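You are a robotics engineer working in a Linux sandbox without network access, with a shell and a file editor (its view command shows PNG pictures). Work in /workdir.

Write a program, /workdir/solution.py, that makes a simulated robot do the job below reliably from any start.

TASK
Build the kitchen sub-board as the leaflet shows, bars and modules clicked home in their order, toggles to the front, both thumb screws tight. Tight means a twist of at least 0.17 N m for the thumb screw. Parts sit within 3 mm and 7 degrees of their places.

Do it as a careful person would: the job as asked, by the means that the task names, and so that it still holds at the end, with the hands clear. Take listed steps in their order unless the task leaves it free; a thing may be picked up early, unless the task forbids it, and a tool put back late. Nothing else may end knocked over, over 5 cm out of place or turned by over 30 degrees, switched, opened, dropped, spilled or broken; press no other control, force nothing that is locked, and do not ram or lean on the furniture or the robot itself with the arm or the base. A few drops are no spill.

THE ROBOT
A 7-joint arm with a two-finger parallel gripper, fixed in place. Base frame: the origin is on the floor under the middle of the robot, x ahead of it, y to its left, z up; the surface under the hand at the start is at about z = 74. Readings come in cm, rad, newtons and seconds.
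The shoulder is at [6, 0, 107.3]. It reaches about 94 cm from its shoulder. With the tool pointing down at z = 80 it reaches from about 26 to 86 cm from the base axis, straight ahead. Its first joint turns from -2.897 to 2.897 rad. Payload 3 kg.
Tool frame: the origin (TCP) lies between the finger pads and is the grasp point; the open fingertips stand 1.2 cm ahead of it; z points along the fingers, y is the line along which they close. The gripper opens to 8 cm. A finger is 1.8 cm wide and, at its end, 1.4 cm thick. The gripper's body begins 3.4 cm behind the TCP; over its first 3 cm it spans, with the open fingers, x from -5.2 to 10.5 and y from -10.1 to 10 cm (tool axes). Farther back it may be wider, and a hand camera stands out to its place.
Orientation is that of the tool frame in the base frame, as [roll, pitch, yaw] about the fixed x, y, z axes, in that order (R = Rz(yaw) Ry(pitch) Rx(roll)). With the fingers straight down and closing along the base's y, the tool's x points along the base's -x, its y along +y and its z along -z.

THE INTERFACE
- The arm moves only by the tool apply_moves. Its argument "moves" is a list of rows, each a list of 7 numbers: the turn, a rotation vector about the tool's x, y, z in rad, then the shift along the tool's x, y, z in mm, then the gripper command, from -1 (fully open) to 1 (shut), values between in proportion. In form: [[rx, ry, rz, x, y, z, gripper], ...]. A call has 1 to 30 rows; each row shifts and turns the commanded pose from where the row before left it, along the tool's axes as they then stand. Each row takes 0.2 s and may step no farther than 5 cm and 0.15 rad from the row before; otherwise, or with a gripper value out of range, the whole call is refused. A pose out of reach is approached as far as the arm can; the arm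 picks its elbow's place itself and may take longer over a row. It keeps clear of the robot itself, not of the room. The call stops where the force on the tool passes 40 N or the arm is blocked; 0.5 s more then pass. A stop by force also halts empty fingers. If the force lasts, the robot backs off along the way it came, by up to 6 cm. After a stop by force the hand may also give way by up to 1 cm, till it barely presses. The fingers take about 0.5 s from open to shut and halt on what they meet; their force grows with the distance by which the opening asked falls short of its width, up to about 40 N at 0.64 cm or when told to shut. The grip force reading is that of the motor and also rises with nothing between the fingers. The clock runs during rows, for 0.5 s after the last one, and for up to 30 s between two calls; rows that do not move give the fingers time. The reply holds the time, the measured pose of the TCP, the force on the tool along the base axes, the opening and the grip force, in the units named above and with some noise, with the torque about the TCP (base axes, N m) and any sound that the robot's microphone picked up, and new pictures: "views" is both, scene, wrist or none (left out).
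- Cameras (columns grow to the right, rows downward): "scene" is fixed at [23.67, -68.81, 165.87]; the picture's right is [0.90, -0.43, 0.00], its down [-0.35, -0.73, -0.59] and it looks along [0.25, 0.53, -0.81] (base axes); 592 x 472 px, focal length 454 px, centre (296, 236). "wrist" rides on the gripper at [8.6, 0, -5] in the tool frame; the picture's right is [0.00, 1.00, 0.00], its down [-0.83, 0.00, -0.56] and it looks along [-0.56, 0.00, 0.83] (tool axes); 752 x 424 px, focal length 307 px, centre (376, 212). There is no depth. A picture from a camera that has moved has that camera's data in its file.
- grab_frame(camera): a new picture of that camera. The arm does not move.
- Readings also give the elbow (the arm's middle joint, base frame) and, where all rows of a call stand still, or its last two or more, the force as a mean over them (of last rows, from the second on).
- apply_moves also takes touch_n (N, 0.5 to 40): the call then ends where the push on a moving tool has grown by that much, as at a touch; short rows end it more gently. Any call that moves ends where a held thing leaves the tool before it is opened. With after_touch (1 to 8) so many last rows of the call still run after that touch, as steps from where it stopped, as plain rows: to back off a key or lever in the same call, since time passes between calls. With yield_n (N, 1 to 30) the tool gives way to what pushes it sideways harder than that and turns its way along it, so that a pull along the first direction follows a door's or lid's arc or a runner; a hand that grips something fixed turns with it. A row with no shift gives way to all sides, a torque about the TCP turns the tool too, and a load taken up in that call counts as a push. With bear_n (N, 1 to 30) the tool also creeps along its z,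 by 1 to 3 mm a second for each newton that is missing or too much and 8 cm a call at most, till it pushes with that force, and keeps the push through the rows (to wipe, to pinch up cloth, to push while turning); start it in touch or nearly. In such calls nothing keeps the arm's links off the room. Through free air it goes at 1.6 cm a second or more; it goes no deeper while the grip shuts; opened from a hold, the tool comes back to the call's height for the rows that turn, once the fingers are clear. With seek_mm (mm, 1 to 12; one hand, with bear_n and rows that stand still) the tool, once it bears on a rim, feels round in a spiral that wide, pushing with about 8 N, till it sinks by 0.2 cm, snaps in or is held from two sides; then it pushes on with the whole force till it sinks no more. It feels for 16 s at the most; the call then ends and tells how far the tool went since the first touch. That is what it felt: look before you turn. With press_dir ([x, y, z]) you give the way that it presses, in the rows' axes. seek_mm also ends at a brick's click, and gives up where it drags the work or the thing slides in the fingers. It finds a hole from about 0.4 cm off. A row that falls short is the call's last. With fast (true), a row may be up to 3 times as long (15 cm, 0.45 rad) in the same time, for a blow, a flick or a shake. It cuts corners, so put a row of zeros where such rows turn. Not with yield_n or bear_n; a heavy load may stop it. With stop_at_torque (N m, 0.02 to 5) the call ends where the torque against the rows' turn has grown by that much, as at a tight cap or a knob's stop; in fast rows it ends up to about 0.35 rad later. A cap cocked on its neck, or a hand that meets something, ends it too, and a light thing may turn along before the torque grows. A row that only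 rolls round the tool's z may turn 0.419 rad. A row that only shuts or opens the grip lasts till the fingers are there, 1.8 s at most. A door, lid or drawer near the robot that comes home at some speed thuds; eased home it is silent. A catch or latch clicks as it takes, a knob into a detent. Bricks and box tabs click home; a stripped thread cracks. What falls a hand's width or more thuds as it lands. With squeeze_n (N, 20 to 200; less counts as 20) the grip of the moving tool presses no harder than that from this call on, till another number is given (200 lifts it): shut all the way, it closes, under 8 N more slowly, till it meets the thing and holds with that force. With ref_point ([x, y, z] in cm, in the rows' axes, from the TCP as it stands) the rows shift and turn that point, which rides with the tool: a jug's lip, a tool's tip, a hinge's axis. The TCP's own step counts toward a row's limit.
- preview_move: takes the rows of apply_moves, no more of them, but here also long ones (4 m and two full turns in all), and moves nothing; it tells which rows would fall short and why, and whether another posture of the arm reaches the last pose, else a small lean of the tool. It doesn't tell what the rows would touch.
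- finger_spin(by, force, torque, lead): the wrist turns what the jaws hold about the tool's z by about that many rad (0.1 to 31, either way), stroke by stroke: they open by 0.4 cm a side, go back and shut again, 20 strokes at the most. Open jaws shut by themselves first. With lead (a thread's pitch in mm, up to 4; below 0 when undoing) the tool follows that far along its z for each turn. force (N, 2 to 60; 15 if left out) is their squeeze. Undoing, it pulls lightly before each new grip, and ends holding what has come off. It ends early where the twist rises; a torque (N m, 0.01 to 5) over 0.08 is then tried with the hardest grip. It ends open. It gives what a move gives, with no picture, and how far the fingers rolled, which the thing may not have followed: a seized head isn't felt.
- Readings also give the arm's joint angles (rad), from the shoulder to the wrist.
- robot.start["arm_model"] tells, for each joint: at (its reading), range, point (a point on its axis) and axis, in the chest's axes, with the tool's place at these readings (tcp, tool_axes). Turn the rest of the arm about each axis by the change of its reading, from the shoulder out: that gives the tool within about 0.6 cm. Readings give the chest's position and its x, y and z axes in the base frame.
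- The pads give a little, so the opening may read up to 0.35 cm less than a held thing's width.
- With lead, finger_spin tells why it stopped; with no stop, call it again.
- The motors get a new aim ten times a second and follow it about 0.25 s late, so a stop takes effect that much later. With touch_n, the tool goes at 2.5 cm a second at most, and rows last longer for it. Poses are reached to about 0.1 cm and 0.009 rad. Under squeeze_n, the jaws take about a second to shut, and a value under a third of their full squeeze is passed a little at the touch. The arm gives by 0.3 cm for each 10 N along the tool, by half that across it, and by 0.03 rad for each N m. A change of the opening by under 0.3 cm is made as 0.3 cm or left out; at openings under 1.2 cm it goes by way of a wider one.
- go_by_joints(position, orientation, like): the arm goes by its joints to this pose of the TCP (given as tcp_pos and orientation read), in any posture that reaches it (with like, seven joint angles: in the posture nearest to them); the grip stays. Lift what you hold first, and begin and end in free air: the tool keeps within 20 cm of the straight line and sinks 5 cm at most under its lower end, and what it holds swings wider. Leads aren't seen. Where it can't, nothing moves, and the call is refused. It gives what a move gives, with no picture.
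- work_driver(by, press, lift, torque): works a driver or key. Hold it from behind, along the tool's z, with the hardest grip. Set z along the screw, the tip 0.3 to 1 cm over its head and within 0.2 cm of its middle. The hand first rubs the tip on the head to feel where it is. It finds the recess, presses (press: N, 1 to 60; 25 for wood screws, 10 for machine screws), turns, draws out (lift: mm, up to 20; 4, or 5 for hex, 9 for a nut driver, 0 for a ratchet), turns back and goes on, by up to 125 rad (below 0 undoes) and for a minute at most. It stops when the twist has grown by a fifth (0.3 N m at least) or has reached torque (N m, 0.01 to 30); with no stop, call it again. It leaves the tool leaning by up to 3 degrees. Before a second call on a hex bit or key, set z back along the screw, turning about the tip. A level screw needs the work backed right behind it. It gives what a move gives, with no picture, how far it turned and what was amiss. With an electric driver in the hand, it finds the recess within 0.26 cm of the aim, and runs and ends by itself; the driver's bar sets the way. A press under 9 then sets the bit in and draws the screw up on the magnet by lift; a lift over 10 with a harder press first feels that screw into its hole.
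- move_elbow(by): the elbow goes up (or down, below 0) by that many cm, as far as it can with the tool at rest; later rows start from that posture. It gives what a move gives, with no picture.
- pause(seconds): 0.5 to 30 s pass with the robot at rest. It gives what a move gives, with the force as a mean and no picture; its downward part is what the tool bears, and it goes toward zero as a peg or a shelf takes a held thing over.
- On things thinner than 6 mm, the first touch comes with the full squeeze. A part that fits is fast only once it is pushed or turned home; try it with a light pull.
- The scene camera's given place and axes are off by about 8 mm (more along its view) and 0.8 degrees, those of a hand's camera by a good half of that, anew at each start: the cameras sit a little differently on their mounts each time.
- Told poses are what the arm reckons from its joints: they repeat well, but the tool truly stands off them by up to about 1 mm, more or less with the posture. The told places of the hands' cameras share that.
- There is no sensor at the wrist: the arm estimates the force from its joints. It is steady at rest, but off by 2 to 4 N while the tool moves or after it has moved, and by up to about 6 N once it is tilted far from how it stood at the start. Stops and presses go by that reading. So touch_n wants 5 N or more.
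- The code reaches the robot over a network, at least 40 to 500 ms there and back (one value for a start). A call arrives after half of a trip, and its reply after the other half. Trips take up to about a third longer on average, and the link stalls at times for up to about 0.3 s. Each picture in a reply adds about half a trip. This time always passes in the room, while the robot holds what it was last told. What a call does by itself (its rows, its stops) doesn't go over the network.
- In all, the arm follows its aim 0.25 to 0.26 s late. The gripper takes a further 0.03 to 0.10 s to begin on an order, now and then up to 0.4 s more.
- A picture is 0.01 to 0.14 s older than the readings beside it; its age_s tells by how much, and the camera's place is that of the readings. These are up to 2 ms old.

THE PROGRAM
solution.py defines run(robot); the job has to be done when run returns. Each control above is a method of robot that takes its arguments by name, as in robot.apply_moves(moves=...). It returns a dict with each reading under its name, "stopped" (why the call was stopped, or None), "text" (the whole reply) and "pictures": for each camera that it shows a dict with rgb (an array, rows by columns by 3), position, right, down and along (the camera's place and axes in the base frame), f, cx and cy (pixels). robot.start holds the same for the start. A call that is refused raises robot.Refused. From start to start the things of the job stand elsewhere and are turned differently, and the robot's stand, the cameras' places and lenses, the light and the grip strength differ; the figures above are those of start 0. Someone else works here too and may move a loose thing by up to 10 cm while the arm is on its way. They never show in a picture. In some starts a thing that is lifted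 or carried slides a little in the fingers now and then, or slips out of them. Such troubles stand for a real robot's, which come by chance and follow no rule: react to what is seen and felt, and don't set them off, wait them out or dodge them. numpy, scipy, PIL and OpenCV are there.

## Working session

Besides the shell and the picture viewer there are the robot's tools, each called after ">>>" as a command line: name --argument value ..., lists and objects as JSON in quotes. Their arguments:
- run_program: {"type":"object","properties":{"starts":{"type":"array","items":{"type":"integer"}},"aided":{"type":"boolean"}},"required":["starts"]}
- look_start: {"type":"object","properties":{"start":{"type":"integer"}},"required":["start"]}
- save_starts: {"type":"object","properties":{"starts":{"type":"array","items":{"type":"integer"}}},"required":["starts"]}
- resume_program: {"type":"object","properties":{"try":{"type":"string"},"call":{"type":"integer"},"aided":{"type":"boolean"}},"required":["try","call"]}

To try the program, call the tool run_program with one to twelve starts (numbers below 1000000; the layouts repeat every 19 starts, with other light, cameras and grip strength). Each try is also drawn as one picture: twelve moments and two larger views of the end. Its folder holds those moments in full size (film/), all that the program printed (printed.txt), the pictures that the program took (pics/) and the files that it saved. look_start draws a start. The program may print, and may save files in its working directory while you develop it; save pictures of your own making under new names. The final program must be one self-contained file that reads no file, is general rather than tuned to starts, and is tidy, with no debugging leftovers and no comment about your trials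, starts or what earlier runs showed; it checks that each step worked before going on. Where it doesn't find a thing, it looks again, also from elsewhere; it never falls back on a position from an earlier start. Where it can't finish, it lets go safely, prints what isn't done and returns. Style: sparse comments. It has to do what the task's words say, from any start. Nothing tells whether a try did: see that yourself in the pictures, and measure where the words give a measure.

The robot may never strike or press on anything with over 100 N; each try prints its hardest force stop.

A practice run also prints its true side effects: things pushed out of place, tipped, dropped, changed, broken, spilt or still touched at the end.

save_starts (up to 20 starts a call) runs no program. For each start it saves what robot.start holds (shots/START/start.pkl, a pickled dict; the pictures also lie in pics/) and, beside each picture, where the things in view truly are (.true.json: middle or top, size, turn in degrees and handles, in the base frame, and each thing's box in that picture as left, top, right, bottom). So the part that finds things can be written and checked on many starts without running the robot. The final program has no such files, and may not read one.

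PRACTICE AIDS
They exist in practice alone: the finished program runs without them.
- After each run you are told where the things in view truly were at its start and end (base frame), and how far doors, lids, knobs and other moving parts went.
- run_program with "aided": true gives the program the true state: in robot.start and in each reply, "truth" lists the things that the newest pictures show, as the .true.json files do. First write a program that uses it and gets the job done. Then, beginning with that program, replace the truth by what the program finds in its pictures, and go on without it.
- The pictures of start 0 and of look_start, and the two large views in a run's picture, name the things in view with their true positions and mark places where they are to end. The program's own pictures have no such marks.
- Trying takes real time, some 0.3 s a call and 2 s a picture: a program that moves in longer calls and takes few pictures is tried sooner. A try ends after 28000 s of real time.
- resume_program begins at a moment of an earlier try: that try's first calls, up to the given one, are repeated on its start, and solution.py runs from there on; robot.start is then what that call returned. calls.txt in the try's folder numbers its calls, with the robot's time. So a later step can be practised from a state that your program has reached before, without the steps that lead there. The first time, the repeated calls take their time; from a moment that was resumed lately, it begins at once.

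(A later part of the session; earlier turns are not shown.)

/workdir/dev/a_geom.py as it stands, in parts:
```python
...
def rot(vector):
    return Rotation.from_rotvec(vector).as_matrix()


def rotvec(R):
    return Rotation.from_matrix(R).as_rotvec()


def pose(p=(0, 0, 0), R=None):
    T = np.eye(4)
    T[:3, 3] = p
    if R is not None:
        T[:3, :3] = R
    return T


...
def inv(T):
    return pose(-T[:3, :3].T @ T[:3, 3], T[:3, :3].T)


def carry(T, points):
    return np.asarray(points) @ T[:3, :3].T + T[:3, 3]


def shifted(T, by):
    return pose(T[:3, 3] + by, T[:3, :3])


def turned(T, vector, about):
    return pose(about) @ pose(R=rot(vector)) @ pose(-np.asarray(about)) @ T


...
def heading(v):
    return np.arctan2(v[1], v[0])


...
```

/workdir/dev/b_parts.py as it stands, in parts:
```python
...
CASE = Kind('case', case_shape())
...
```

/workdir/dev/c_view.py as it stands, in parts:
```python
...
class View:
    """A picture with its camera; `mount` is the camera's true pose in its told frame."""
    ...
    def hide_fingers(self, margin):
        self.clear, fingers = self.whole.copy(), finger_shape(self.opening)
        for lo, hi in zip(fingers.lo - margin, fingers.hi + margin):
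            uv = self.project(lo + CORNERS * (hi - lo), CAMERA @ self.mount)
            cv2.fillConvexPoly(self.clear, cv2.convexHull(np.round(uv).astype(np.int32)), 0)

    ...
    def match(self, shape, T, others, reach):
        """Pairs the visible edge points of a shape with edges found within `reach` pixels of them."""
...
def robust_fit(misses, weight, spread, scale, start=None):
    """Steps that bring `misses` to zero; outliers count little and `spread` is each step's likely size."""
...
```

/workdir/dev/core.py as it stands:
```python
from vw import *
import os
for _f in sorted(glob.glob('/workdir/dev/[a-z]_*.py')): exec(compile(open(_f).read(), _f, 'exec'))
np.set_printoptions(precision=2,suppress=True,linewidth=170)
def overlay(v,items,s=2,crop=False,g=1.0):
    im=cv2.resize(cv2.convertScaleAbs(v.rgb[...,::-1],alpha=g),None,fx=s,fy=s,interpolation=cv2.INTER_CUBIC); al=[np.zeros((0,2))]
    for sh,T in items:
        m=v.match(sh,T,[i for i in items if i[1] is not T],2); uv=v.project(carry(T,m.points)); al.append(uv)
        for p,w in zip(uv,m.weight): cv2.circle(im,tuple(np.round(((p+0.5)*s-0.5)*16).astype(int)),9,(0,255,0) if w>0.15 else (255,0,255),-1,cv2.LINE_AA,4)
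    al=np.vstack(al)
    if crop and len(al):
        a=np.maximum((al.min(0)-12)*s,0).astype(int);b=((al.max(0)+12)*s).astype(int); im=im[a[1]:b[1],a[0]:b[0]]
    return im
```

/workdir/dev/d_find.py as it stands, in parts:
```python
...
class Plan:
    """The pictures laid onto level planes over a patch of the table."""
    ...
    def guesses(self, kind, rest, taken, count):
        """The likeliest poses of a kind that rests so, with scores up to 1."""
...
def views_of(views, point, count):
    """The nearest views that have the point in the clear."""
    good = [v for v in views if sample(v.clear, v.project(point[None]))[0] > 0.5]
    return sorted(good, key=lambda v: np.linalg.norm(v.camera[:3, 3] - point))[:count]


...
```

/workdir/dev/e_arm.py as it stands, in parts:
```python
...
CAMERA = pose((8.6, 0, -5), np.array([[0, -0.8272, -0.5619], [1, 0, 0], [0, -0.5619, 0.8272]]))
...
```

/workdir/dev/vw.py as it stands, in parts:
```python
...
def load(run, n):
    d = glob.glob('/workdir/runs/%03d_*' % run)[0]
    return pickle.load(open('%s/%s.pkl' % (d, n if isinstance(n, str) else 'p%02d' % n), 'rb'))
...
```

>>> run_program --starts '[12,13,14,15,16,17,18]' --aided true

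```text
start 12: the program ran to its end; ended at 102 s after 62 calls; force stops 0; side effects: none; picture: runs/008_start12/film.png
truly, at the start (base frame, cm): cable grommet middle [57.6, 16.7, 75.2], turned -167.0 degrees; cable grommet middle [60.0, 24.3, 75.2], turned -37.0 degrees; cable grommet middle [65.6, 16.6, 75.2], turned -2.0 degrees; cable grommet middle [78.5, 13.9, 75.2], turned -2.0 degrees; board cover middle [84.5, 38.9, 75.9], turned -59.0 degrees; ten amp breaker middle [40.2, 66.2, 77.7], turned -55.0 degrees; twenty amp breaker middle [36.1, 71.9, 77.7], turned -55.0 degrees; sixteen amp breaker middle [36.4, 78.6, 77.7], turned -45.0 degrees; thirty-two amp breaker middle [32.0, 81.4, 77.7], turned -38.0 degrees; blank module middle [25.6, 80.8, 77.3], turned -46.0 degrees; sixteen amp breaker middle [21.7, 83.5, 77.7], turned -58.0 degrees; twenty amp breaker middle [32.1, 42.4, 77.7], turned -17.0 degrees; main switch module middle [26.6, 47.3, 77.7], turned -39.0 degrees; safety switch module middle [18.5, 72.0, 77.7], turned -6.0 degrees; surge arrester carrier middle [7.6, 83.3, 74.9], turned 18.0 degrees; surge cartridge middle [18.5, 52.5, 74.9], turned 72.0 degrees
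truly, at the end (base frame, cm): cable grommet middle [57.6, 16.7, 75.2], turned -167.0 degrees; cable grommet middle [60.0, 24.3, 75.2], turned -37.0 degrees; cable grommet middle [65.6, 16.6, 75.2], turned -2.0 degrees; cable grommet middle [78.5, 13.9, 75.2], turned -2.0 degrees; board cover middle [84.5, 38.9, 75.9], turned -59.0 degrees; ten amp breaker middle [40.2, 66.2, 77.7], turned -55.0 degrees; twenty amp breaker middle [36.1, 71.9, 77.7], turned -55.0 degrees; sixteen amp breaker middle [36.4, 78.6, 77.7], turned -45.0 degrees; thirty-two amp breaker middle [32.0, 81.4, 77.7], turned -38.0 degrees; blank module middle [25.6, 80.8, 77.3], turned -46.0 degrees; sixteen amp breaker middle [21.7, 83.5, 77.7], turned -58.0 degrees; twenty amp breaker middle [32.1, 42.4, 77.7], turned -17.0 degrees; main switch module middle [26.6, 47.3, 77.7], turned -39.0 degrees; surge cartridge middle [18.5, 52.5, 74.9], turned 72.0 degrees; neutral bar middle [63.3, 31.3, 74.7], turned -29.0 degrees; earth bar middle [49.6, 27.1, 75.2], turned -38.0 degrees
skip 22 -5 -70

start 13: the program ran to its end; ended at 91 s after 62 calls; force stops 0; side effects: none; picture: runs/008_start13/film.png
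truly, at the start (base frame, cm): cable grommet middle [42.3, -10.8, 75.2], turned -147.0 degrees; cable grommet middle [47.1, -17.0, 75.2], turned 78.0 degrees; cable grommet middle [34.1, 0.8, 75.2], turned -95.0 degrees; cable grommet middle [35.9, -40.9, 75.2], turned -108.0 degrees; board cover middle [70.9, -28.7, 75.9], turned -9.0 degrees; ten amp breaker middle [61.7, 17.9, 77.7], turned -86.0 degrees; twenty amp breaker middle [57.4, 25.2, 77.7], turned -97.0 degrees; sixteen amp breaker middle [57.3, 29.2, 77.7], turned -88.0 degrees; thirty-two amp breaker middle [55.7, 38.9, 77.7], turned -77.0 degrees; blank module middle [71.1, 37.1, 74.9], turned -87.0 degrees; sixteen amp breaker middle [71.1, 45.0, 77.7], turned -82.0 degrees; twenty amp breaker middle [49.4, 19.2, 77.7], turned -92.0 degrees; main switch module middle [41.0, 25.0, 77.7], turned -89.0 degrees; safety switch module middle [45.4, 34.6, 77.7], turned -95.0 degrees; surge arrester carrier middle [38.0, 51.7, 74.9], turned -1.0 degrees; surge cartridge middle [45.7, 46.0, 74.9], turned 124.0 degrees
truly, at the end (base frame, cm): cable grommet middle [42.3, -10.8, 75.2], turned -147.0 degrees; cable grommet middle [47.1, -17.0, 75.2], turned 78.0 degrees; cable grommet middle [34.1, 0.8, 75.2], turned -95.0 degrees; board cover middle [70.9, -28.7, 75.9], turned -9.0 degrees; ten amp breaker middle [61.7, 17.9, 77.7], turned -86.0 degrees; twenty amp breaker middle [57.4, 25.2, 77.7], turned -97.0 degrees; sixteen amp breaker middle [57.3, 29.2, 77.7], turned -88.0 degrees; thirty-two amp breaker middle [55.7, 38.9, 77.7], turned -77.0 degrees; blank module middle [71.1, 37.1, 74.9], turned -87.0 degrees; sixteen amp breaker middle [71.1, 45.0, 77.7], turned -82.0 degrees; twenty amp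 breaker middle [49.4, 19.2, 77.7], turned -92.0 degrees; main switch module middle [41.0, 25.0, 77.7], turned -89.0 degrees; safety switch module middle [45.4, 34.6, 77.7], turned -95.0 degrees; surge arrester carrier middle [38.0, 51.7, 74.9], turned -1.0 degrees; surge cartridge middle [45.7, 46.0, 74.9], turned 124.0 degrees; neutral bar middle [36.6, -26.5, 75.2], turned -91.0 degrees
skip 22 -5 -70

start 14: the program ran to its end; ended at 88 s after 61 calls; force stops 0; side effects: none; picture: runs/008_start14/film.png
truly, at the start (base frame, cm): cable grommet middle [43.1, -6.3, 75.2], turned 27.0 degrees; cable grommet middle [45.3, -37.9, 75.2], turned -93.0 degrees; cable grommet middle [39.0, -18.5, 75.2], turned -18.0 degrees; cable grommet middle [39.4, -11.3, 75.2], turned 96.0 degrees; board cover middle [65.1, -35.5, 75.9], turned -96.0 degrees; ten amp breaker middle [74.9, 21.1, 77.7], turned -57.0 degrees; twenty amp breaker middle [65.1, 25.4, 77.7], turned -73.0 degrees; sixteen amp breaker middle [75.8, 28.4, 77.7], turned -120.0 degrees; thirty-two amp breaker middle [77.2, 37.5, 77.7], turned -123.0 degrees; blank module middle [64.9, 37.7, 74.9], turned -107.0 degrees; sixteen amp breaker middle [78.7, 47.9, 77.7], turned -62.0 degrees; twenty amp breaker middle [50.4, 24.8, 77.7], turned -81.0 degrees; main switch module middle [51.4, 32.2, 75.8], turned -95.0 degrees; safety switch module middle [54.1, 40.6, 77.7], turned -92.0 degrees; surge arrester carrier middle [63.9, 56.9, 74.9], turned -104.0 degrees; surge cartridge middle [52.0, 48.3, 74.9], turned 0.0 degrees
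truly, at the end (base frame, cm): cable grommet middle [43.1, -6.3, 75.2], turned 27.0 degrees; cable grommet middle [45.3, -37.9, 75.2], turned -93.0 degrees; cable grommet middle [39.0, -18.5, 75.2], turned -18.0 degrees; cable grommet middle [39.4, -11.3, 75.2], turned 96.0 degrees; board cover middle [65.1, -35.5, 75.9], turned -96.0 degrees; ten amp breaker middle [74.9, 21.1, 77.7], turned -57.0 degrees; twenty amp breaker middle [65.1, 25.4, 77.7], turned -73.0 degrees; sixteen amp breaker middle [75.8, 28.4, 77.7], turned -120.0 degrees; thirty-two amp breaker middle [77.2, 37.5, 77.7], turned -123.0 degrees; blank module middle [64.9, 37.7, 74.9], turned -107.0 degrees; sixteen amp breaker middle [78.7, 47.9, 77.7], turned -62.0 degrees; twenty amp breaker middle [50.4, 24.8, 77.7], turned -81.0 degrees; main switch module middle [51.4, 32.2, 75.8], turned -95.0 degrees; safety switch module middle [54.1, 40.6, 77.7], turned -92.0 degrees; neutral bar middle [52.6, -23.7, 75.2], turned -101.0 degrees; earth bar middle [48.5, -17.5, 75.2], turned -90.0 degrees
skip 22 -5 -70

start 15: the program ran to its end; ended at 91 s after 62 calls; force stops 0; side effects: none; picture: runs/008_start15/film.png
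truly, at the start (base frame, cm): cable grommet middle [42.3, 25.0, 75.2], turned -97.0 degrees; cable grommet middle [51.0, 15.5, 75.2], turned -108.0 degrees; cable grommet middle [60.6, 5.9, 75.2], turned 12.0 degrees; cable grommet middle [67.6, 1.9, 75.2], turned -55.0 degrees; board cover middle [76.9, 16.3, 75.9], turned 128.0 degrees; ten amp breaker middle [53.6, 58.8, 77.7], turned -25.0 degrees; twenty amp breaker middle [30.2, 53.6, 77.7], turned -51.0 degrees; sixteen amp breaker middle [49.0, 65.2, 77.7], turned -55.0 degrees; thirty-two amp breaker middle [43.3, 65.3, 77.7], turned -46.0 degrees; blank module middle [20.9, 73.5, 74.9], turned 71.0 degrees; sixteen amp breaker middle [35.1, 64.2, 77.7], turned -60.0 degrees; twenty amp breaker middle [38.9, 54.5, 77.7], turned -43.0 degrees; main switch module middle [28.6, 39.5, 77.7], turned -48.0 degrees; safety switch module middle [24.8, 57.2, 77.7], turned -38.0 degrees; surge arrester carrier middle [15.6, 61.4, 74.9], turned -135.0 degrees; surge cartridge middle [28.8, 67.2, 74.9], turned -44.0 degrees
truly, at the end (base frame, cm): cable grommet middle [42.3, 25.0, 75.2], turned -97.0 degrees; cable grommet middle [51.0, 15.5, 75.2], turned -108.0 degrees; cable grommet middle [60.6, 5.9, 75.2], turned 12.0 degrees; cable grommet middle [67.6, 1.9, 75.2], turned -55.0 degrees; board cover middle [76.9, 16.3, 75.9], turned 128.0 degrees; ten amp breaker middle [53.6, 58.8, 77.7], turned -25.0 degrees; twenty amp breaker middle [30.2, 53.6, 77.7], turned -51.0 degrees; sixteen amp breaker middle [49.0, 65.2, 77.7], turned -55.0 degrees; thirty-two amp breaker middle [43.3, 65.3, 77.7], turned -46.0 degrees; blank module middle [20.9, 73.5, 74.9], turned 71.0 degrees; sixteen amp breaker middle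 [35.1, 64.2, 77.7], turned -60.0 degrees; twenty amp breaker middle [38.9, 54.5, 77.7], turned -43.0 degrees; main switch module middle [28.6, 39.5, 77.7], turned -48.0 degrees; safety switch module middle [24.8, 57.2, 77.7], turned -38.0 degrees; surge arrester carrier middle [15.6, 61.4, 74.9], turned -135.0 degrees; surge cartridge middle [28.8, 67.2, 74.9], turned -44.0 degrees
skip 22 -5 -70

start 16: the program ran to its end; ended at 101 s after 62 calls; force stops 0; side effects: none; picture: runs/008_start16/film.png
truly, at the start (base frame, cm): cable grommet middle [39.5, 23.3, 75.2], turned -107.0 degrees; cable grommet middle [64.6, 43.2, 75.2], turned -2.0 degrees; cable grommet middle [58.0, 21.0, 75.2], turned 42.0 degrees; cable grommet middle [62.6, 4.2, 75.2], turned 41.0 degrees; board cover middle [83.8, 24.7, 75.9], turned 42.0 degrees; ten amp breaker middle [34.8, 54.6, 77.7], turned -33.0 degrees; twenty amp breaker middle [36.4, 64.5, 77.7], turned -39.0 degrees; sixteen amp breaker middle [28.0, 62.0, 77.7], turned -42.0 degrees; thirty-two amp breaker middle [33.7, 75.8, 77.7], turned -28.0 degrees; blank module middle [25.9, 77.1, 77.3], turned -13.0 degrees; sixteen amp breaker middle [18.2, 78.2, 77.7], turned -43.0 degrees; twenty amp breaker middle [24.8, 42.0, 77.7], turned -35.0 degrees; main switch module middle [24.1, 51.9, 77.7], turned -41.0 degrees; safety switch module middle [14.1, 62.8, 75.8], turned -110.0 degrees; surge arrester carrier middle [43.7, 61.6, 74.9], turned -59.0 degrees; surge cartridge middle [31.4, 31.5, 74.9], turned 21.0 degrees
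truly, at the end (base frame, cm): cable grommet middle [39.5, 23.3, 75.2], turned -107.0 degrees; cable grommet middle [64.6, 43.2, 75.2], turned -2.0 degrees; cable grommet middle [58.0, 21.0, 75.2], turned 42.0 degrees; cable grommet middle [62.6, 4.2, 75.2], turned 41.0 degrees; board cover middle [83.8, 24.7, 75.9], turned 42.0 degrees; ten amp breaker middle [34.8, 54.6, 77.7], turned -33.0 degrees; twenty amp breaker middle [36.4, 64.5, 77.7], turned -39.0 degrees; sixteen amp breaker middle [28.0, 62.0, 77.7], turned -42.0 degrees; thirty-two amp breaker middle [33.7, 75.8, 77.7], turned -28.0 degrees; blank module middle [25.9, 77.1, 77.3], turned -13.0 degrees; sixteen amp breaker middle [18.2, 78.2, 77.7], turned -43.0 degrees; twenty amp breaker middle [24.8, 42.0, 77.7], turned -35.0 degrees; main switch module middle [24.1, 51.9, 77.7], turned -41.0 degrees; safety switch module middle [14.1, 62.8, 75.8], turned -110.0 degrees; surge arrester carrier middle [43.7, 61.6, 74.9], turned -59.0 degrees; surge cartridge middle [31.4, 31.5, 74.9], turned 21.0 degrees
skip 22 -5 -70

start 17: the program ran to its end; ended at 106 s after 62 calls; force stops 0; side effects: none; picture: runs/008_start17/film.png
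truly, at the start (base frame, cm): cable grommet middle [70.2, -2.9, 75.2], turned -135.0 degrees; cable grommet middle [48.7, 8.3, 75.2], turned 56.0 degrees; cable grommet middle [61.1, 36.0, 75.2], turned 120.0 degrees; cable grommet middle [64.9, 2.8, 75.2], turned -91.0 degrees; board cover middle [76.2, 16.3, 75.9], turned 132.0 degrees; ten amp breaker middle [31.3, 52.0, 77.7], turned -51.0 degrees; twenty amp breaker middle [37.7, 59.8, 77.7], turned -26.0 degrees; sixteen amp breaker middle [24.9, 53.4, 77.7], turned -30.0 degrees; thirty-two amp breaker middle [32.1, 65.0, 77.7], turned -72.0 degrees; blank module middle [21.5, 69.4, 77.3], turned -73.0 degrees; sixteen amp breaker middle [11.3, 72.4, 77.7], turned -72.0 degrees; twenty amp breaker middle [22.9, 30.1, 77.7], turned -32.0 degrees; main switch module middle [13.4, 42.4, 77.7], turned -52.0 degrees; safety switch module middle [9.7, 54.3, 77.7], turned -72.0 degrees; surge arrester carrier middle [1.9, 66.6, 74.9], turned 116.0 degrees; surge cartridge middle [52.3, 49.7, 74.9], turned -147.0 degrees
truly, at the end (base frame, cm): cable grommet middle [48.7, 8.3, 75.2], turned 56.0 degrees; cable grommet middle [61.1, 36.0, 75.2], turned 120.0 degrees; board cover middle [76.2, 16.3, 75.9], turned 132.0 degrees; ten amp breaker middle [31.3, 52.0, 77.7], turned -51.0 degrees; twenty amp breaker middle [37.7, 59.8, 77.7], turned -26.0 degrees; sixteen amp breaker middle [24.9, 53.4, 77.7], turned -30.0 degrees; thirty-two amp breaker middle [32.1, 65.0, 77.7], turned -72.0 degrees; blank module middle [21.5, 69.4, 77.3], turned -73.0 degrees; sixteen amp breaker middle [11.3, 72.4, 77.7], turned -72.0 degrees; twenty amp breaker middle [22.9, 30.1, 77.7], turned -32.0 degrees; main switch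 module middle [13.4, 42.4, 77.7], turned -52.0 degrees; safety switch module middle [9.7, 54.3, 77.7], turned -72.0 degrees; surge arrester carrier middle [1.9, 66.6, 74.9], turned 116.0 degrees; surge cartridge middle [52.3, 49.7, 74.9], turned -147.0 degrees; neutral bar middle [40.8, 11.7, 74.7], turned 3.0 degrees; earth bar middle [55.4, 18.5, 75.2], turned -35.0 degrees
skip 22 -5 -70

start 18: the program ran to its end; ended at 101 s after 61 calls; force stops 0; side effects: none; picture: runs/008_start18/film.png
truly, at the start (base frame, cm): cable grommet middle [37.6, 19.1, 75.2], turned -122.0 degrees; cable grommet middle [60.6, -1.1, 75.2], turned 40.0 degrees; cable grommet middle [36.5, 12.3, 75.2], turned 147.0 degrees; cable grommet middle [39.8, 6.9, 75.2], turned -77.0 degrees; board cover middle [72.9, 7.5, 75.9], turned 130.0 degrees; ten amp breaker middle [39.7, 50.3, 77.7], turned -60.0 degrees; twenty amp breaker middle [35.4, 53.6, 77.7], turned -39.0 degrees; sixteen amp breaker middle [31.2, 55.6, 77.7], turned -51.0 degrees; thirty-two amp breaker middle [22.5, 57.6, 77.7], turned -48.0 degrees; blank module middle [36.6, 71.0, 74.9], turned 89.0 degrees; sixteen amp breaker middle [21.1, 73.9, 77.7], turned -63.0 degrees; twenty amp breaker middle [22.7, 37.6, 77.7], turned -85.0 degrees; main switch module middle [21.0, 48.0, 77.7], turned -62.0 degrees; safety switch module middle [12.4, 52.2, 77.7], turned -17.0 degrees; surge arrester carrier middle [19.5, 27.5, 74.9], turned -126.0 degrees; surge cartridge middle [9.6, 71.9, 74.9], turned 7.0 degrees
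truly, at the end (base frame, cm): cable grommet middle [37.6, 19.1, 75.2], turned -122.0 degrees; cable grommet middle [60.6, -1.1, 75.2], turned 40.0 degrees; cable grommet middle [36.5, 12.3, 75.2], turned 147.0 degrees; cable grommet middle [39.8, 6.9, 75.2], turned -77.0 degrees; board cover middle [72.9, 7.5, 75.9], turned 130.0 degrees; ten amp breaker middle [39.7, 50.3, 77.7], turned -60.0 degrees; twenty amp breaker middle [35.4, 53.6, 77.7], turned -39.0 degrees; sixteen amp breaker middle [31.2, 55.6, 77.7], turned -51.0 degrees; thirty-two amp breaker middle [22.5, 57.6, 77.7], turned -48.0 degrees; blank module middle [36.6, 71.0, 74.9], turned 89.0 degrees; sixteen amp breaker middle [21.1, 73.9, 77.7], turned -63.0 degrees; twenty amp breaker middle [22.7, 37.6, 77.7], turned -85.0 degrees; main switch module middle [21.0, 48.0, 77.7], turned -62.0 degrees; safety switch module middle [12.4, 52.2, 77.7], turned -17.0 degrees; surge arrester carrier middle [19.5, 27.5, 74.9], turned -126.0 degrees; surge cartridge middle [9.6, 71.9, 74.9], turned 7.0 degrees
skip 22 -5 -70
```

```bash
cd /workdir/dev
cat > ds.py <<'E'
from core import *
def survey(s):
    d = pickle.load(open(glob.glob('/workdir/runs/00[5-8]_start%d/survey.pkl' % s)[0], 'rb'))
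    mount = np.eye(4)
    if os.path.exists('/workdir/dev/cal/%d.pkl' % s):
        mount, d['case'] = pickle.load(open('/workdir/dev/cal/%d.pkl' % s, 'rb'))
    vs = []
    for p, T, w in d['data']:
        v = View(p, mount, T); v.opening = w; v.hide_fingers(0.15 if mount[:3, 3].any() else 0.7); vs.append(v)
    d['views'] = vs; d['mount'] = mount
    return d
E
mkdir -p cal
cat > t2.py <<'E'
from ds import *
import time
def calibrate(T, views, mount, reaches, extra=False):
    first, x = mount.copy(), np.zeros(12)
    def unpack(step):
        return shifted(turned(T, step[3:6], T[:3, 3]), step[:3]), pose(step[6:9], rot(step[9:12])) @ first
    def misses(step):
        case, fix = unpack(step)
        return np.concatenate([m.misses(case, m.view.told @ fix) for m in matches])
    for reach in reaches:
        case, mount[:] = unpack(x)
        matches = [v.match(CASE.shape, case, (), reach) for v in views]
        w = np.concatenate([m.weight for m in matches])
        x = robust_fit(misses, w, (1, 1, 0.1, 0.002, 0.002, 0.05) + (0.7,) * 3 + (0.02,) * 3, reach / 2.5, x)
    case, mount[:] = unpack(x)
    r = misses(x)
    return case, (np.minimum(w / 0.25, 1) * np.exp(-(r / 0.9) ** 2)).mean(), [round(float(np.median(np.abs(m.misses(case)[m.weight > 0.2]))), 2) for m in matches]
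for s in map(int, sys.argv[1:]):
    if os.path.exists('cal/%d.pkl' % s): os.remove('cal/%d.pkl' % s)
    d = survey(s); vs = d['views']; t = time.time()
    far = views_of(vs[:-5], d['case'][:3, 3], 5)
    pl = Plan(far, d['case'], (22, 18), 0.3)
    sc, T = pl.guesses(CASE, np.eye(4), np.zeros(pl.size[::-1], bool), 1)[0]
    T, a, _ = calibrate(T, far, d['mount'], (10, 7, 4, 2))
    m1 = d['mount'].copy()
    T, b, med = calibrate(T, far + vs[-5:], d['mount'], (5, 3, 1.5, 1.5))
    print(s, '%.2f %.2f %.2f' % (sc, a, b), m1[:3, 3], d['mount'][:3, 3], 100 * rotvec(d['mount'][:3, :3]), 'z %.2f' % T[2, 3], 100 * T[:2, 2], 'yaw %.2f' % np.degrees(heading(T[:, 0])), med, vs[0].f, '%.1fs' % (time.time() - t))
    pickle.dump((d['mount'], T), open('cal/%d.pkl' % s, 'wb'))
E
(python t2.py 0 1 2 3 4 5 6 7 8 > /tmp/a.txt & python t2.py 9 10 11 12 13 14 15 16 17 18 > /tmp/b.txt; wait); cat /tmp/a.txt /tmp/b.txt
```

```text
0 0.82 0.84 0.84 [ 0.4  -0.08 -0.98] [ 0.4  -0.12 -1.03] [ 0.43  0.22 -0.3 ] z 74.01 [-0.02 -0.04] yaw -89.99 [0.18, 0.21, 0.2, 0.19, 0.17, 0.21, 0.15, 0.19, 0.15, 0.26] 307.0 0.7s
1 0.85 0.85 0.84 [-0.35  0.02 -0.15] [-0.35 -0.   -0.14] [-0.65 -0.57  0.19] z 74.04 [-0.   -0.06] yaw -44.98 [0.17, 0.17, 0.2, 0.12, 0.15, 0.32, 0.15, 0.19, 0.13, 0.25] 307.0 0.6s
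2 0.78 0.81 0.79 [-0.78  0.22  0.31] [-0.77  0.17  0.32] [ 0.22 -0.21  0.74] z 73.97 [-0.06 -0.03] yaw -45.06 [0.21, 0.24, 0.2, 0.25, 0.22, 0.4, 0.16, 0.22, 0.19, 0.36] 307.0 0.6s
3 0.86 0.74 0.72 [ 0.01 -0.01 -1.07] [-0.11 -0.03 -1.08] [0.25 0.35 0.02] z 73.94 [0.13 0.1 ] yaw -44.96 [0.26, 0.45, 0.3, 0.33, 0.36, 0.25, 0.3, 0.24, 0.24, 0.44] 307.0 0.6s
4 0.85 0.83 0.82 [-0.14 -0.48 -0.29] [-0.14 -0.5  -0.32] [ 0.17 -0.01 -0.12] z 73.97 [ 0.03 -0.03] yaw -44.95 [0.17, 0.22, 0.18, 0.21, 0.22, 0.27, 0.19, 0.19, 0.15, 0.3] 307.0 0.6s
5 0.88 0.78 0.77 [-0.03  0.28  0.11] [-0.03  0.2   0.05] [-0.93 -0.29 -0.18] z 74.03 [-0.06  0.01] yaw -44.97 [0.2, 0.31, 0.24, 0.29, 0.25, 0.29, 0.2, 0.26, 0.19, 0.38] 307.0 0.6s
6 0.87 0.78 0.79 [-0.24 -0.23 -0.11] [-0.27 -0.22 -0.15] [-0.46  0.67 -0.38] z 74.00 [ 0.1  -0.07] yaw -45.00 [0.21, 0.27, 0.21, 0.25, 0.29, 0.22, 0.2, 0.27, 0.17, 0.33] 307.0 0.6s
7 0.85 0.85 0.82 [ 0.12 -0.44 -0.68] [ 0.06 -0.43 -0.74] [ 0.03 -0.47 -0.2 ] z 74.03 [ 0.05 -0.08] yaw -44.92 [0.19, 0.32, 0.15, 0.23, 0.16, 0.29, 0.23, 0.26, 0.14, 0.51] 307.0 0.6s
8 0.86 0.83 0.79 [ 0.12 -0.44 -0.51] [ 0.19 -0.44 -0.57] [-0.1  -0.54  0.23] z 73.98 [-0.27  0.02] yaw -45.00 [0.18, 0.36, 0.19, 0.18, 0.39, 0.28, 0.19, 0.22, 0.26, 0.39] 307.0 0.6s
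9 0.84 0.83 0.82 [ 0.07  0.24 -0.23] [ 0.08  0.19 -0.22] [-0.03  1.16  0.32] z 74.03 [-0.1  -0.01] yaw -45.04 [0.18, 0.21, 0.2, 0.2, 0.19, 0.27, 0.2, 0.17, 0.2, 0.3] 307.0 0.6s
10 0.77 0.77 0.78 [-0.24  0.55  0.08] [-0.22  0.53  0.1 ] [ 0.12  0.21 -1.02] z 73.97 [0.03 0.05] yaw -45.03 [0.19, 0.25, 0.27, 0.28, 0.26, 0.24, 0.19, 0.2, 0.2, 0.33] 307.0 0.6s
11 0.87 0.85 0.83 [-0.07  0.56  0.26] [-0.12  0.55  0.26] [0.22 0.54 0.6 ] z 74.03 [ 0.08 -0.01] yaw -44.96 [0.17, 0.29, 0.16, 0.15, 0.14, 0.18, 0.17, 0.27, 0.15, 0.37] 307.0 0.6s
12 0.79 0.75 0.75 [-0.14 -0.01  0.6 ] [-0.13 -0.1   0.52] [-0.17  0.52  0.32] z 74.10 [-0.1  -0.08] yaw -45.07 [0.22, 0.25, 0.3, 0.32, 0.32, 0.3, 0.23, 0.14, 0.21, 0.4] 307.0 0.6s
13 0.81 0.86 0.85 [-0.05  0.21 -1.67] [-0.09  0.14 -1.65] [-0.19 -0.77  0.22] z 74.03 [-0.01 -0.09] yaw -89.93 [0.15, 0.17, 0.19, 0.16, 0.14, 0.17, 0.17, 0.16, 0.14, 0.32] 307.0 0.6s
14 0.90 0.84 0.83 [-0.07  0.35 -0.94] [-0.02  0.33 -1.  ] [-0.41 -0.24 -0.03] z 74.02 [-0.14  0.09] yaw -90.01 [0.19, 0.21, 0.15, 0.18, 0.2, 0.25, 0.14, 0.2, 0.18, 0.27] 307.0 0.7s
15 0.85 0.85 0.84 [-0.13  0.01  0.18] [-0.19 -0.03  0.15] [-0.81  0.13  0.69] z 73.99 [ 0.   -0.09] yaw -45.00 [0.17, 0.21, 0.21, 0.17, 0.16, 0.25, 0.18, 0.21, 0.14, 0.37] 307.0 0.6s
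16 0.81 0.83 0.83 [-0.37 -0.2  -0.37] [-0.4  -0.21 -0.42] [-0.22  0.16  0.81] z 74.04 [-0.07  0.01] yaw -45.01 [0.19, 0.19, 0.21, 0.18, 0.21, 0.27, 0.17, 0.19, 0.24, 0.35] 307.0 0.6s
17 0.80 0.83 0.82 [ 0.26  0.19 -0.01] [0.22 0.16 0.  ] [-0.47 -1.29 -0.51] z 73.96 [ 0.03 -0.06] yaw -44.98 [0.19, 0.21, 0.21, 0.2, 0.17, 0.17, 0.17, 0.21, 0.16, 0.27] 307.0 0.6s
18 0.87 0.74 0.74 [-0.23  0.    0.29] [-0.2  -0.08  0.25] [ 0.03  0.52 -0.46] z 73.99 [-0.03 -0.08] yaw -45.06 [0.23, 0.33, 0.29, 0.37, 0.35, 0.27, 0.24, 0.22, 0.26, 0.52] 307.0 0.6s
```

```bash
cd /workdir/dev; cat > t3.py <<'E'
from ds import *
for s in map(int, sys.argv[1:]):
    d = survey(s); vs = d['views']; T = d['case']
    use = views_of(vs[:-5], T[:3, 3], 9) + vs[-5:]
    matches = [v.match(CASE.shape, T, (), 2) for v in use]
    w = np.concatenate([m.weight for m in matches])
    def misses(x):
        case = shifted(turned(T, x[3:6], T[:3, 3]), x[:3]); fix = pose(x[6:9], rot(x[9:12])) @ d['mount']
        out = []
        for m in matches:
            l = carry(inv(m.view.told @ fix) @ case, m.points); n = l[:, :2] / l[:, 2:]
            r2 = (n ** 2).sum(1)[:, None]
            uv = n * (1 + x[12] + x[13] * r2) * 307 + m.view.centre + x[14:16]
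            out.append(((uv - m.found) * m.normal).sum(1))
        return np.concatenate(out)
    base = (1, 1, 0.1, 0.002, 0.002, 0.05) + (0.7,) * 3 + (0.02,) * 3
    a = robust_fit(misses, w, base + (1e-7,) * 4, 0.6); b = robust_fit(misses, w, base + (0.03, 0.05, 3, 3), 0.6)
    C = inv(vs[0].tool) @ vs[0].told
    print(s, '%.3f %.3f' % tuple(np.median(np.abs(misses(x)[w > 0.2])) for x in (a, b)), 100 * b[12:14], b[14:], b[:3], C[:3, 3], 100 * rotvec(C[:3, :3].T @ CAMERA[:3, :3]), d['start']['pictures']['scene']['f'])
E
python t3.py $(seq 0 18)
```

```text
0 0.208 0.200 [ 0.19 -0.04] [-0.01  0.28] [ 0. -0.  0.] [ 8.62 -0.05 -5.02] [-0.05 -0.09  0.01] 453.9
1 0.197 0.198 [0.03 0.03] [ 0.11 -0.29] [0.01 0.   0.  ] [ 8.52 -0.05 -5.06] [ 0.15 -0.02  0.04] 495.5
2 0.261 0.257 [-0.05  0.05] [0.07 0.75] [ 0.   -0.01  0.  ] [ 8.62 -0.07 -5.06] [0.01 0.15 0.05] 420.2
3 0.346 0.340 [ 0.2  -0.12] [-0.04  0.5 ] [ 0.01  0.01 -0.01] [ 8.55 -0.07 -5.04] [ 0.11 -0.16  0.01] 545.8
4 0.223 0.216 [ 0.18 -0.03] [-0.1   0.65] [ 0. -0.  0.] [ 8.6  -0.06 -5.03] [ 0.06  0.03 -0.14] 532.2
5 0.286 0.278 [ 0.3  -0.05] [0.03 1.01] [-0.   -0.01  0.01] [ 8.67  0.04 -5.04] [-0.    0.21 -0.02] 547.8
6 0.248 0.246 [ 0.02 -0.03] [0.   0.26] [ 0.  0. -0.] [ 8.56 -0.06 -5.05] [ 0.08 -0.2   0.18] 520.9
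7 0.261 0.254 [ 0.11 -0.11] [-0.32 -0.25] [0.   0.01 0.  ] [ 8.59 -0.09 -5.05] [ 0.1  -0.17 -0.06] 537.7
8 0.261 0.260 [-0.15 -0.04] [-0.15  0.06] [0.02 0.   0.  ] [ 8.54 -0.01 -5.06] [ 0.02  0.34 -0.04] 577.3
9 0.230 0.226 [0.15 0.02] [0.09 0.36] [ 0.   -0.   -0.01] [ 8.61  0.06 -5.06] [ 0.05 -0.08  0.08] 573.1
10 0.261 0.255 [ 0.2 -0. ] [-0.07  0.48] [ 0. -0. -0.] [ 8.6   0.06 -5.05] [ 0.17  0.1  -0.02] 530.7
11 0.192 0.191 [ 0.13 -0.03] [-0.1   0.23] [-0.   -0.   -0.01] [ 8.7  -0.01 -4.99] [-0.08  0.03 -0.12] 462.6
12 0.284 0.283 [ 0.19 -0.09] [-0.02  0.44] [-0. -0.  0.] [ 8.61 -0.05 -5.04] [-0.1  -0.04  0.03] 452.6
13 0.192 0.189 [-0.01 -0.06] [-0.18 -0.45] [ 0.  0. -0.] [ 8.42 -0.01 -4.59] [ 0.02 -0.11  0.07] 424.3
14 0.215 0.209 [0.09 0.01] [0.29 0.27] [ 0. -0.  0.] [ 8.65  0.03 -5.01] [0.09 0.08 0.15] 538.0
15 0.205 0.200 [ 0.11 -0.04] [-0.18 -0.39] [0.   0.   0.01] [ 8.53 -0.03 -5.05] [ 0.03 -0.24 -0.05] 483.7
16 0.232 0.229 [0.11 0.03] [0.07 0.33] [ 0.   -0.    0.01] [ 8.54  0.   -5.08] [0.06 0.07 0.04] 527.6
17 0.222 0.218 [-0.05 -0.02] [-0.32 -0.29] [-0.  0. -0.] [ 8.68  0.07 -4.99] [-0.   -0.17 -0.11] 648.4
18 0.333 0.324 [ 0.26 -0.04] [0.19 0.75] [ 0.01 -0.01  0.01] [ 8.58 -0.06 -5.05] [-0.05  0.14  0.07] 606.6
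```

```bash
cd /workdir/dev; cat > t4.py <<'E'
from ds import *
for s in range(19):
    d = pickle.load(open(glob.glob('/workdir/runs/00[5-8]_start%d/survey.pkl' % s)[0], 'rb')); st = d['start']
    def told(p): return pose(p['position'], rot(rotvec(np.array([p['right'], p['down'], p['along']], float).T)))
    T = pose(st['tcp_pos'], Rotation.from_euler('xyz', st['orientation']).as_matrix())
    C = inv(T) @ told(st['pictures']['wrist'])
    Cs = np.array([(inv(T) @ told(p))[:3, 3] for p, T, w in d['data']])
    print(s, C[:3, 3], 100 * rotvec(C[:3, :3].T @ CAMERA[:3, :3]), np.median(Cs, 0), np.linalg.norm(Cs - C[:3, 3], axis=1).round(1))
print(st.keys(), st['pictures']['wrist'].keys())
E
python t4.py
```

```text
0 [ 8.65 -0.05 -5.06] [-0.04  0.1  -0.09] [ 8.64 -0.04 -5.03] [0.  0.  0.  0.  0.1 0.1 0.1 0.1 0.  0.1 0.1 0.1 0.1 0.1 0.1 0.1 0.1 0.1 0. ]
1 [ 8.52  0.   -5.03] [ 0.12 -0.06 -0.05] [ 8.54 -0.04 -5.03] [0.1 0.1 0.  0.1 0.2 0.1 0.2 0.1 0.1 0.  0.1 0.1 0.1 0.2 0.  0.2 0.1 0.1 0.1]
2 [ 8.55 -0.04 -5.03] [ 0.22  0.1  -0.19] [ 8.61 -0.05 -5.04] [0.1 0.  0.1 0.1 0.1 0.1 0.1 0.  0.1 0.1 0.  0.  0.1 0.1 0.1 0.1 0.1 0.1 0.1]
3 [ 8.52  0.02 -5.04] [-0.02 -0.2  -0.19] [ 8.57 -0.04 -5.04] [0.1 0.1 0.  0.2 0.1 0.1 0.2 0.1 0.  0.  0.1 0.1 0.1 0.2 0.1 0.2 0.1 0.1 0.1]
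4 [ 8.57 -0.05 -5.02] [-0.01  0.12  0.14] [ 8.61 -0.06 -5.03] [0.  0.1 0.  0.1 0.2 0.2 0.2 0.1 0.1 0.1 0.  0.1 0.  0.1 0.1 0.1 0.  0.1 0.1]
5 [ 8.7  -0.01 -5.03] [ 0.09  0.09 -0.03] [ 8.66  0.04 -5.02] [0.1 0.1 0.1 0.1 0.1 0.1 0.1 0.1 0.1 0.  0.1 0.1 0.  0.2 0.  0.1 0.1 0.1 0.1]
6 [ 8.56  0.02 -5.02] [-0.03 -0.16  0.01] [ 8.57 -0.06 -5.03] [0.1 0.1 0.1 0.1 0.1 0.1 0.1 0.1 0.1 0.  0.  0.  0.  0.1 0.1 0.1 0.1 0.1 0.1]
7 [ 8.54 -0.08 -5.03] [-0.05 -0.19 -0.21] [ 8.6  -0.05 -5.03] [0.1 0.  0.1 0.2 0.2 0.2 0.2 0.1 0.1 0.1 0.1 0.1 0.1 0.2 0.  0.2 0.1 0.1 0.1]
8 [ 8.55  0.06 -5.01] [ 0.26  0.19 -0.02] [ 8.59 -0.01 -5.03] [0.1 0.1 0.1 0.1 0.2 0.1 0.1 0.1 0.1 0.1 0.1 0.  0.1 0.1 0.1 0.1 0.1 0.1 0.1]
9 [ 8.63  0.04 -5.02] [ 0.11 -0.13  0.01] [ 8.61  0.05 -5.04] [0.1 0.  0.  0.1 0.1 0.1 0.1 0.  0.  0.  0.1 0.  0.1 0.1 0.1 0.1 0.1 0.  0. ]
10 [ 8.66  0.06 -5.02] [0.22 0.15 0.01] [ 8.62  0.04 -5.04] [0.1 0.  0.  0.1 0.1 0.1 0.1 0.  0.  0.  0.1 0.1 0.  0.1 0.  0.1 0.  0.1 0.1]
11 [ 8.67 -0.07 -5.02] [0.   0.08 0.06] [ 8.66  0.01 -5.02] [0.1 0.1 0.1 0.1 0.1 0.2 0.2 0.1 0.1 0.  0.  0.  0.  0.1 0.1 0.2 0.1 0.1 0.1]
12 [ 8.6  -0.04 -5.04] [-0.11  0.07  0.05] [ 8.61 -0.02 -5.04] [0.  0.  0.  0.1 0.1 0.1 0.1 0.  0.  0.1 0.  0.1 0.1 0.1 0.  0.1 0.  0.1 0. ]
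13 [ 8.42  0.   -4.64] [-0.03 -0.26 -0.07] [ 8.38  0.01 -4.63] [0.1 0.1 0.  0.1 0.1 0.1 0.1 0.  0.  0.1 0.1 0.1 0.1 0.1 0.  0.1 0.  0.1 0. ]
14 [ 8.67  0.01 -5.03] [ 0.17 -0.05  0.16] [ 8.64  0.03 -5.03] [0.  0.  0.  0.1 0.1 0.1 0.1 0.  0.1 0.1 0.  0.1 0.  0.1 0.  0.1 0.  0.  0. ]
15 [ 8.55  0.08 -5.01] [-0.   -0.01 -0.03] [ 8.57 -0.   -5.04] [0.1 0.1 0.1 0.2 0.2 0.2 0.2 0.1 0.1 0.  0.  0.  0.1 0.2 0.1 0.2 0.1 0.1 0.1]
16 [ 8.53  0.08 -5.05] [ 0.11 -0.    0.09] [ 8.57 -0.01 -5.05] [0.1 0.1 0.1 0.2 0.2 0.2 0.2 0.1 0.1 0.1 0.  0.1 0.  0.2 0.1 0.2 0.1 0.1 0.1]
17 [ 8.67 -0.02 -5.05] [-0.11 -0.12 -0.02] [ 8.67  0.06 -5.02] [0.1 0.1 0.1 0.1 0.2 0.1 0.1 0.1 0.1 0.1 0.1 0.  0.  0.1 0.1 0.1 0.1 0.1 0.1]
18 [ 8.6  -0.04 -5.03] [0.08 0.05 0.07] [ 8.6  -0.04 -5.04] [0.  0.  0.  0.1 0.1 0.  0.1 0.  0.  0.1 0.1 0.1 0.1 0.1 0.  0.1 0.  0.1 0. ]
dict_keys(['stopped', 'text', 'time_s', 'tcp_pos', 'orientation', 'wrist_force', 'moment', 'grip_width', 'finger_force', 'joint angles', 'elbow', 'chest position', 'chest axes', 'pictures', 'arm_model']) dict_keys(['position', 'right', 'down', 'along', 'f', 'cx', 'cy', 'age_s', 'rgb'])
```

```bash
cd /workdir/dev; cat > t4.py <<'E'
from ds import *
np.set_printoptions(precision=3)
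for s in range(19):
    d = pickle.load(open(glob.glob('/workdir/runs/00[5-8]_start%d/survey.pkl' % s)[0], 'rb')); st = d['start']
    def told(p): return pose(p['position'], rot(rotvec(np.array([p['right'], p['down'], p['along']], float).T)))
    A = np.vstack([np.c_[T[:3, :3], np.eye(3)] for p, T, w in d['data']]); b = np.concatenate([np.array(p['position']) - T[:3, 3] for p, T, w in d['data']])
    x = np.linalg.lstsq(A, b, rcond=None)[0]; x0 = np.linalg.lstsq(A[:, :3], b, rcond=None)[0]
    r = np.array([rotvec(told(p)[:3, :3] @ (T @ CAMERA)[:3, :3].T) for p, T, w in d['data']])
    print(s, x, '%.3f %.3f' % ((A @ x - b).std(), (A[:, :3] @ x0 - b).std()), 100 * r.mean(0), 100 * r.std(0))
    if s == 1: print(np.c_[(b - A[:, :3] @ (8.6, 0, -5.03)).reshape(-1, 3), 100 * r, [T[:3, 3] for p, T, w in d['data']]]); print(d['data'][0][0]['position'], d['data'][0][0]['right'], st['orientation'])
E
python t4.py
```

```text
0 [ 8.619  0.001 -5.031 -0.021 -0.072  0.003] 0.014 0.032 [ 0.045  0.049 -0.016] [0.066 0.044 0.059]
1 [ 8.615  0.003 -5.04   0.09   0.022 -0.01 ] 0.014 0.040 [ 0.079 -0.064 -0.073] [0.052 0.056 0.074]
[[  0.094   0.024   0.002   0.115  -0.102   0.041  43.82   45.    105.69 ]
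 [  0.104   0.014  -0.008   0.119  -0.07    0.038  55.76   28.64  105.7  ]
 [  0.07    0.06   -0.002   0.067   0.026  -0.174  68.45   15.79  105.71 ]
 [  0.091   0.024  -0.004   0.059  -0.056  -0.117  63.99   14.71  109.04 ]
 [  0.101   0.007   0.001   0.102  -0.016  -0.101  50.27   33.63  110.3  ]
 [  0.091  -0.003   0.001   0.106  -0.024  -0.101  33.44   50.72  110.34 ]
 [  0.105   0.008   0.      0.149   0.012  -0.116  16.96   70.13  108.54 ]
 [  0.044  -0.005  -0.015   0.092  -0.027  -0.203  13.28   70.16  105.67 ]
 [  0.083   0.016   0.025  -0.03   -0.076  -0.009  27.74   59.92  105.67 ]
 [  0.08    0.006   0.009   0.057  -0.151  -0.019  21.51   71.82  105.57 ]
 [  0.077   0.041   0.007   0.104  -0.069  -0.192  18.14   67.5   109.57 ]
 [  0.089   0.02    0.005  -0.045  -0.071  -0.129  32.62   51.5   110.37 ]
 [  0.076   0.02    0.012   0.033  -0.019  -0.033  53.19   26.29  108.58 ]
 [  0.111   0.049   0.004   0.127  -0.057   0.011  21.63   62.2   107.89 ]
 [  0.048   0.04    0.033   0.041  -0.187  -0.131  40.07   41.23   90.78 ]
 [  0.1     0.      0.004   0.146  -0.013  -0.002  38.4    40.07   92.52 ]
 [  0.073   0.013  -0.008   0.103  -0.159  -0.071  43.17   44.39   93.72 ]
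 [  0.077   0.013  -0.022   0.107  -0.054  -0.07   38.83   39.69   92.57 ]
 [  0.088   0.     -0.002   0.041  -0.101  -0.009  32.29   33.66   96.04 ]]
[ 39.31  40.48 113.27] [-0.702  0.713  0.002] [3.142, 0.0, -3.142]
2 [ 8.624 -0.009 -5.044  0.055 -0.022 -0.004] 0.018 0.033 [-0.039 -0.119 -0.111] [0.076 0.09  0.075]
3 [ 8.616 -0.005 -5.026  0.073  0.029  0.001] 0.019 0.036 [ 0.159 -0.007  0.006] [0.069 0.066 0.063]
4 [ 8.629 -0.001 -5.062  0.068 -0.056 -0.036] 0.016 0.046 [-0.032  0.017  0.003] [0.06  0.066 0.051]
5 [ 8.611 -0.012 -5.021 -0.079 -0.011  0.009] 0.016 0.037 [-0.071 -0.09  -0.08 ] [0.054 0.09  0.05 ]
6 [ 8.617 -0.003 -5.063  0.073  0.002 -0.033] 0.014 0.035 [0.097 0.089 0.183] [0.078 0.067 0.058]
7 [ 8.619  0.012 -5.01   0.082 -0.058  0.02 ] 0.013 0.050 [ 0.208 -0.012 -0.036] [0.072 0.053 0.063]
8 [ 8.619 -0.001 -5.062  0.059  0.052 -0.032] 0.012 0.032 [-0.135 -0.198 -0.103] [0.07  0.069 0.092]
9 [ 8.623  0.008 -5.049 -0.024  0.051 -0.016] 0.017 0.032 [ 0.046 -0.16   0.067] [0.065 0.075 0.056]
10 [ 8.61   0.005 -5.036 -0.05   0.034 -0.   ] 0.015 0.033 [ 0.    -0.092 -0.025] [0.063 0.075 0.055]
11 [ 8.612 -0.003 -5.005 -0.072 -0.06   0.019] 0.016 0.038 [-0.029  0.015 -0.087] [0.073 0.066 0.058]
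12 [ 8.628  0.013 -5.049  0.047 -0.037 -0.013] 0.015 0.033 [-0.042  0.061 -0.002] [0.079 0.055 0.065]
13 [ 8.353  0.001 -4.647 -0.066  0.003 -0.01 ] 0.014 0.032 [0.124 0.042 0.107] [0.08  0.085 0.056]
14 [ 8.621  0.001 -5.084 -0.043  0.038 -0.05 ] 0.013 0.030 [-0.133 -0.1    0.065] [0.053 0.052 0.066]
15 [ 8.62  -0.005 -5.049  0.064  0.059 -0.019] 0.016 0.036 [ 0.082  0.061 -0.047] [0.077 0.065 0.064]
16 [ 8.618  0.005 -5.044  0.063  0.048 -0.016] 0.014 0.033 [-0.038 -0.093  0.143] [0.057 0.084 0.075]
17 [ 8.626 -0.001 -5.06  -0.083  0.012 -0.038] 0.016 0.040 [ 0.112  0.114 -0.053] [0.077 0.062 0.05 ]
18 [ 8.613  0.002 -5.036  0.058 -0.037 -0.002] 0.017 0.037 [-0.081 -0.013  0.01 ] [0.066 0.063 0.065]
```

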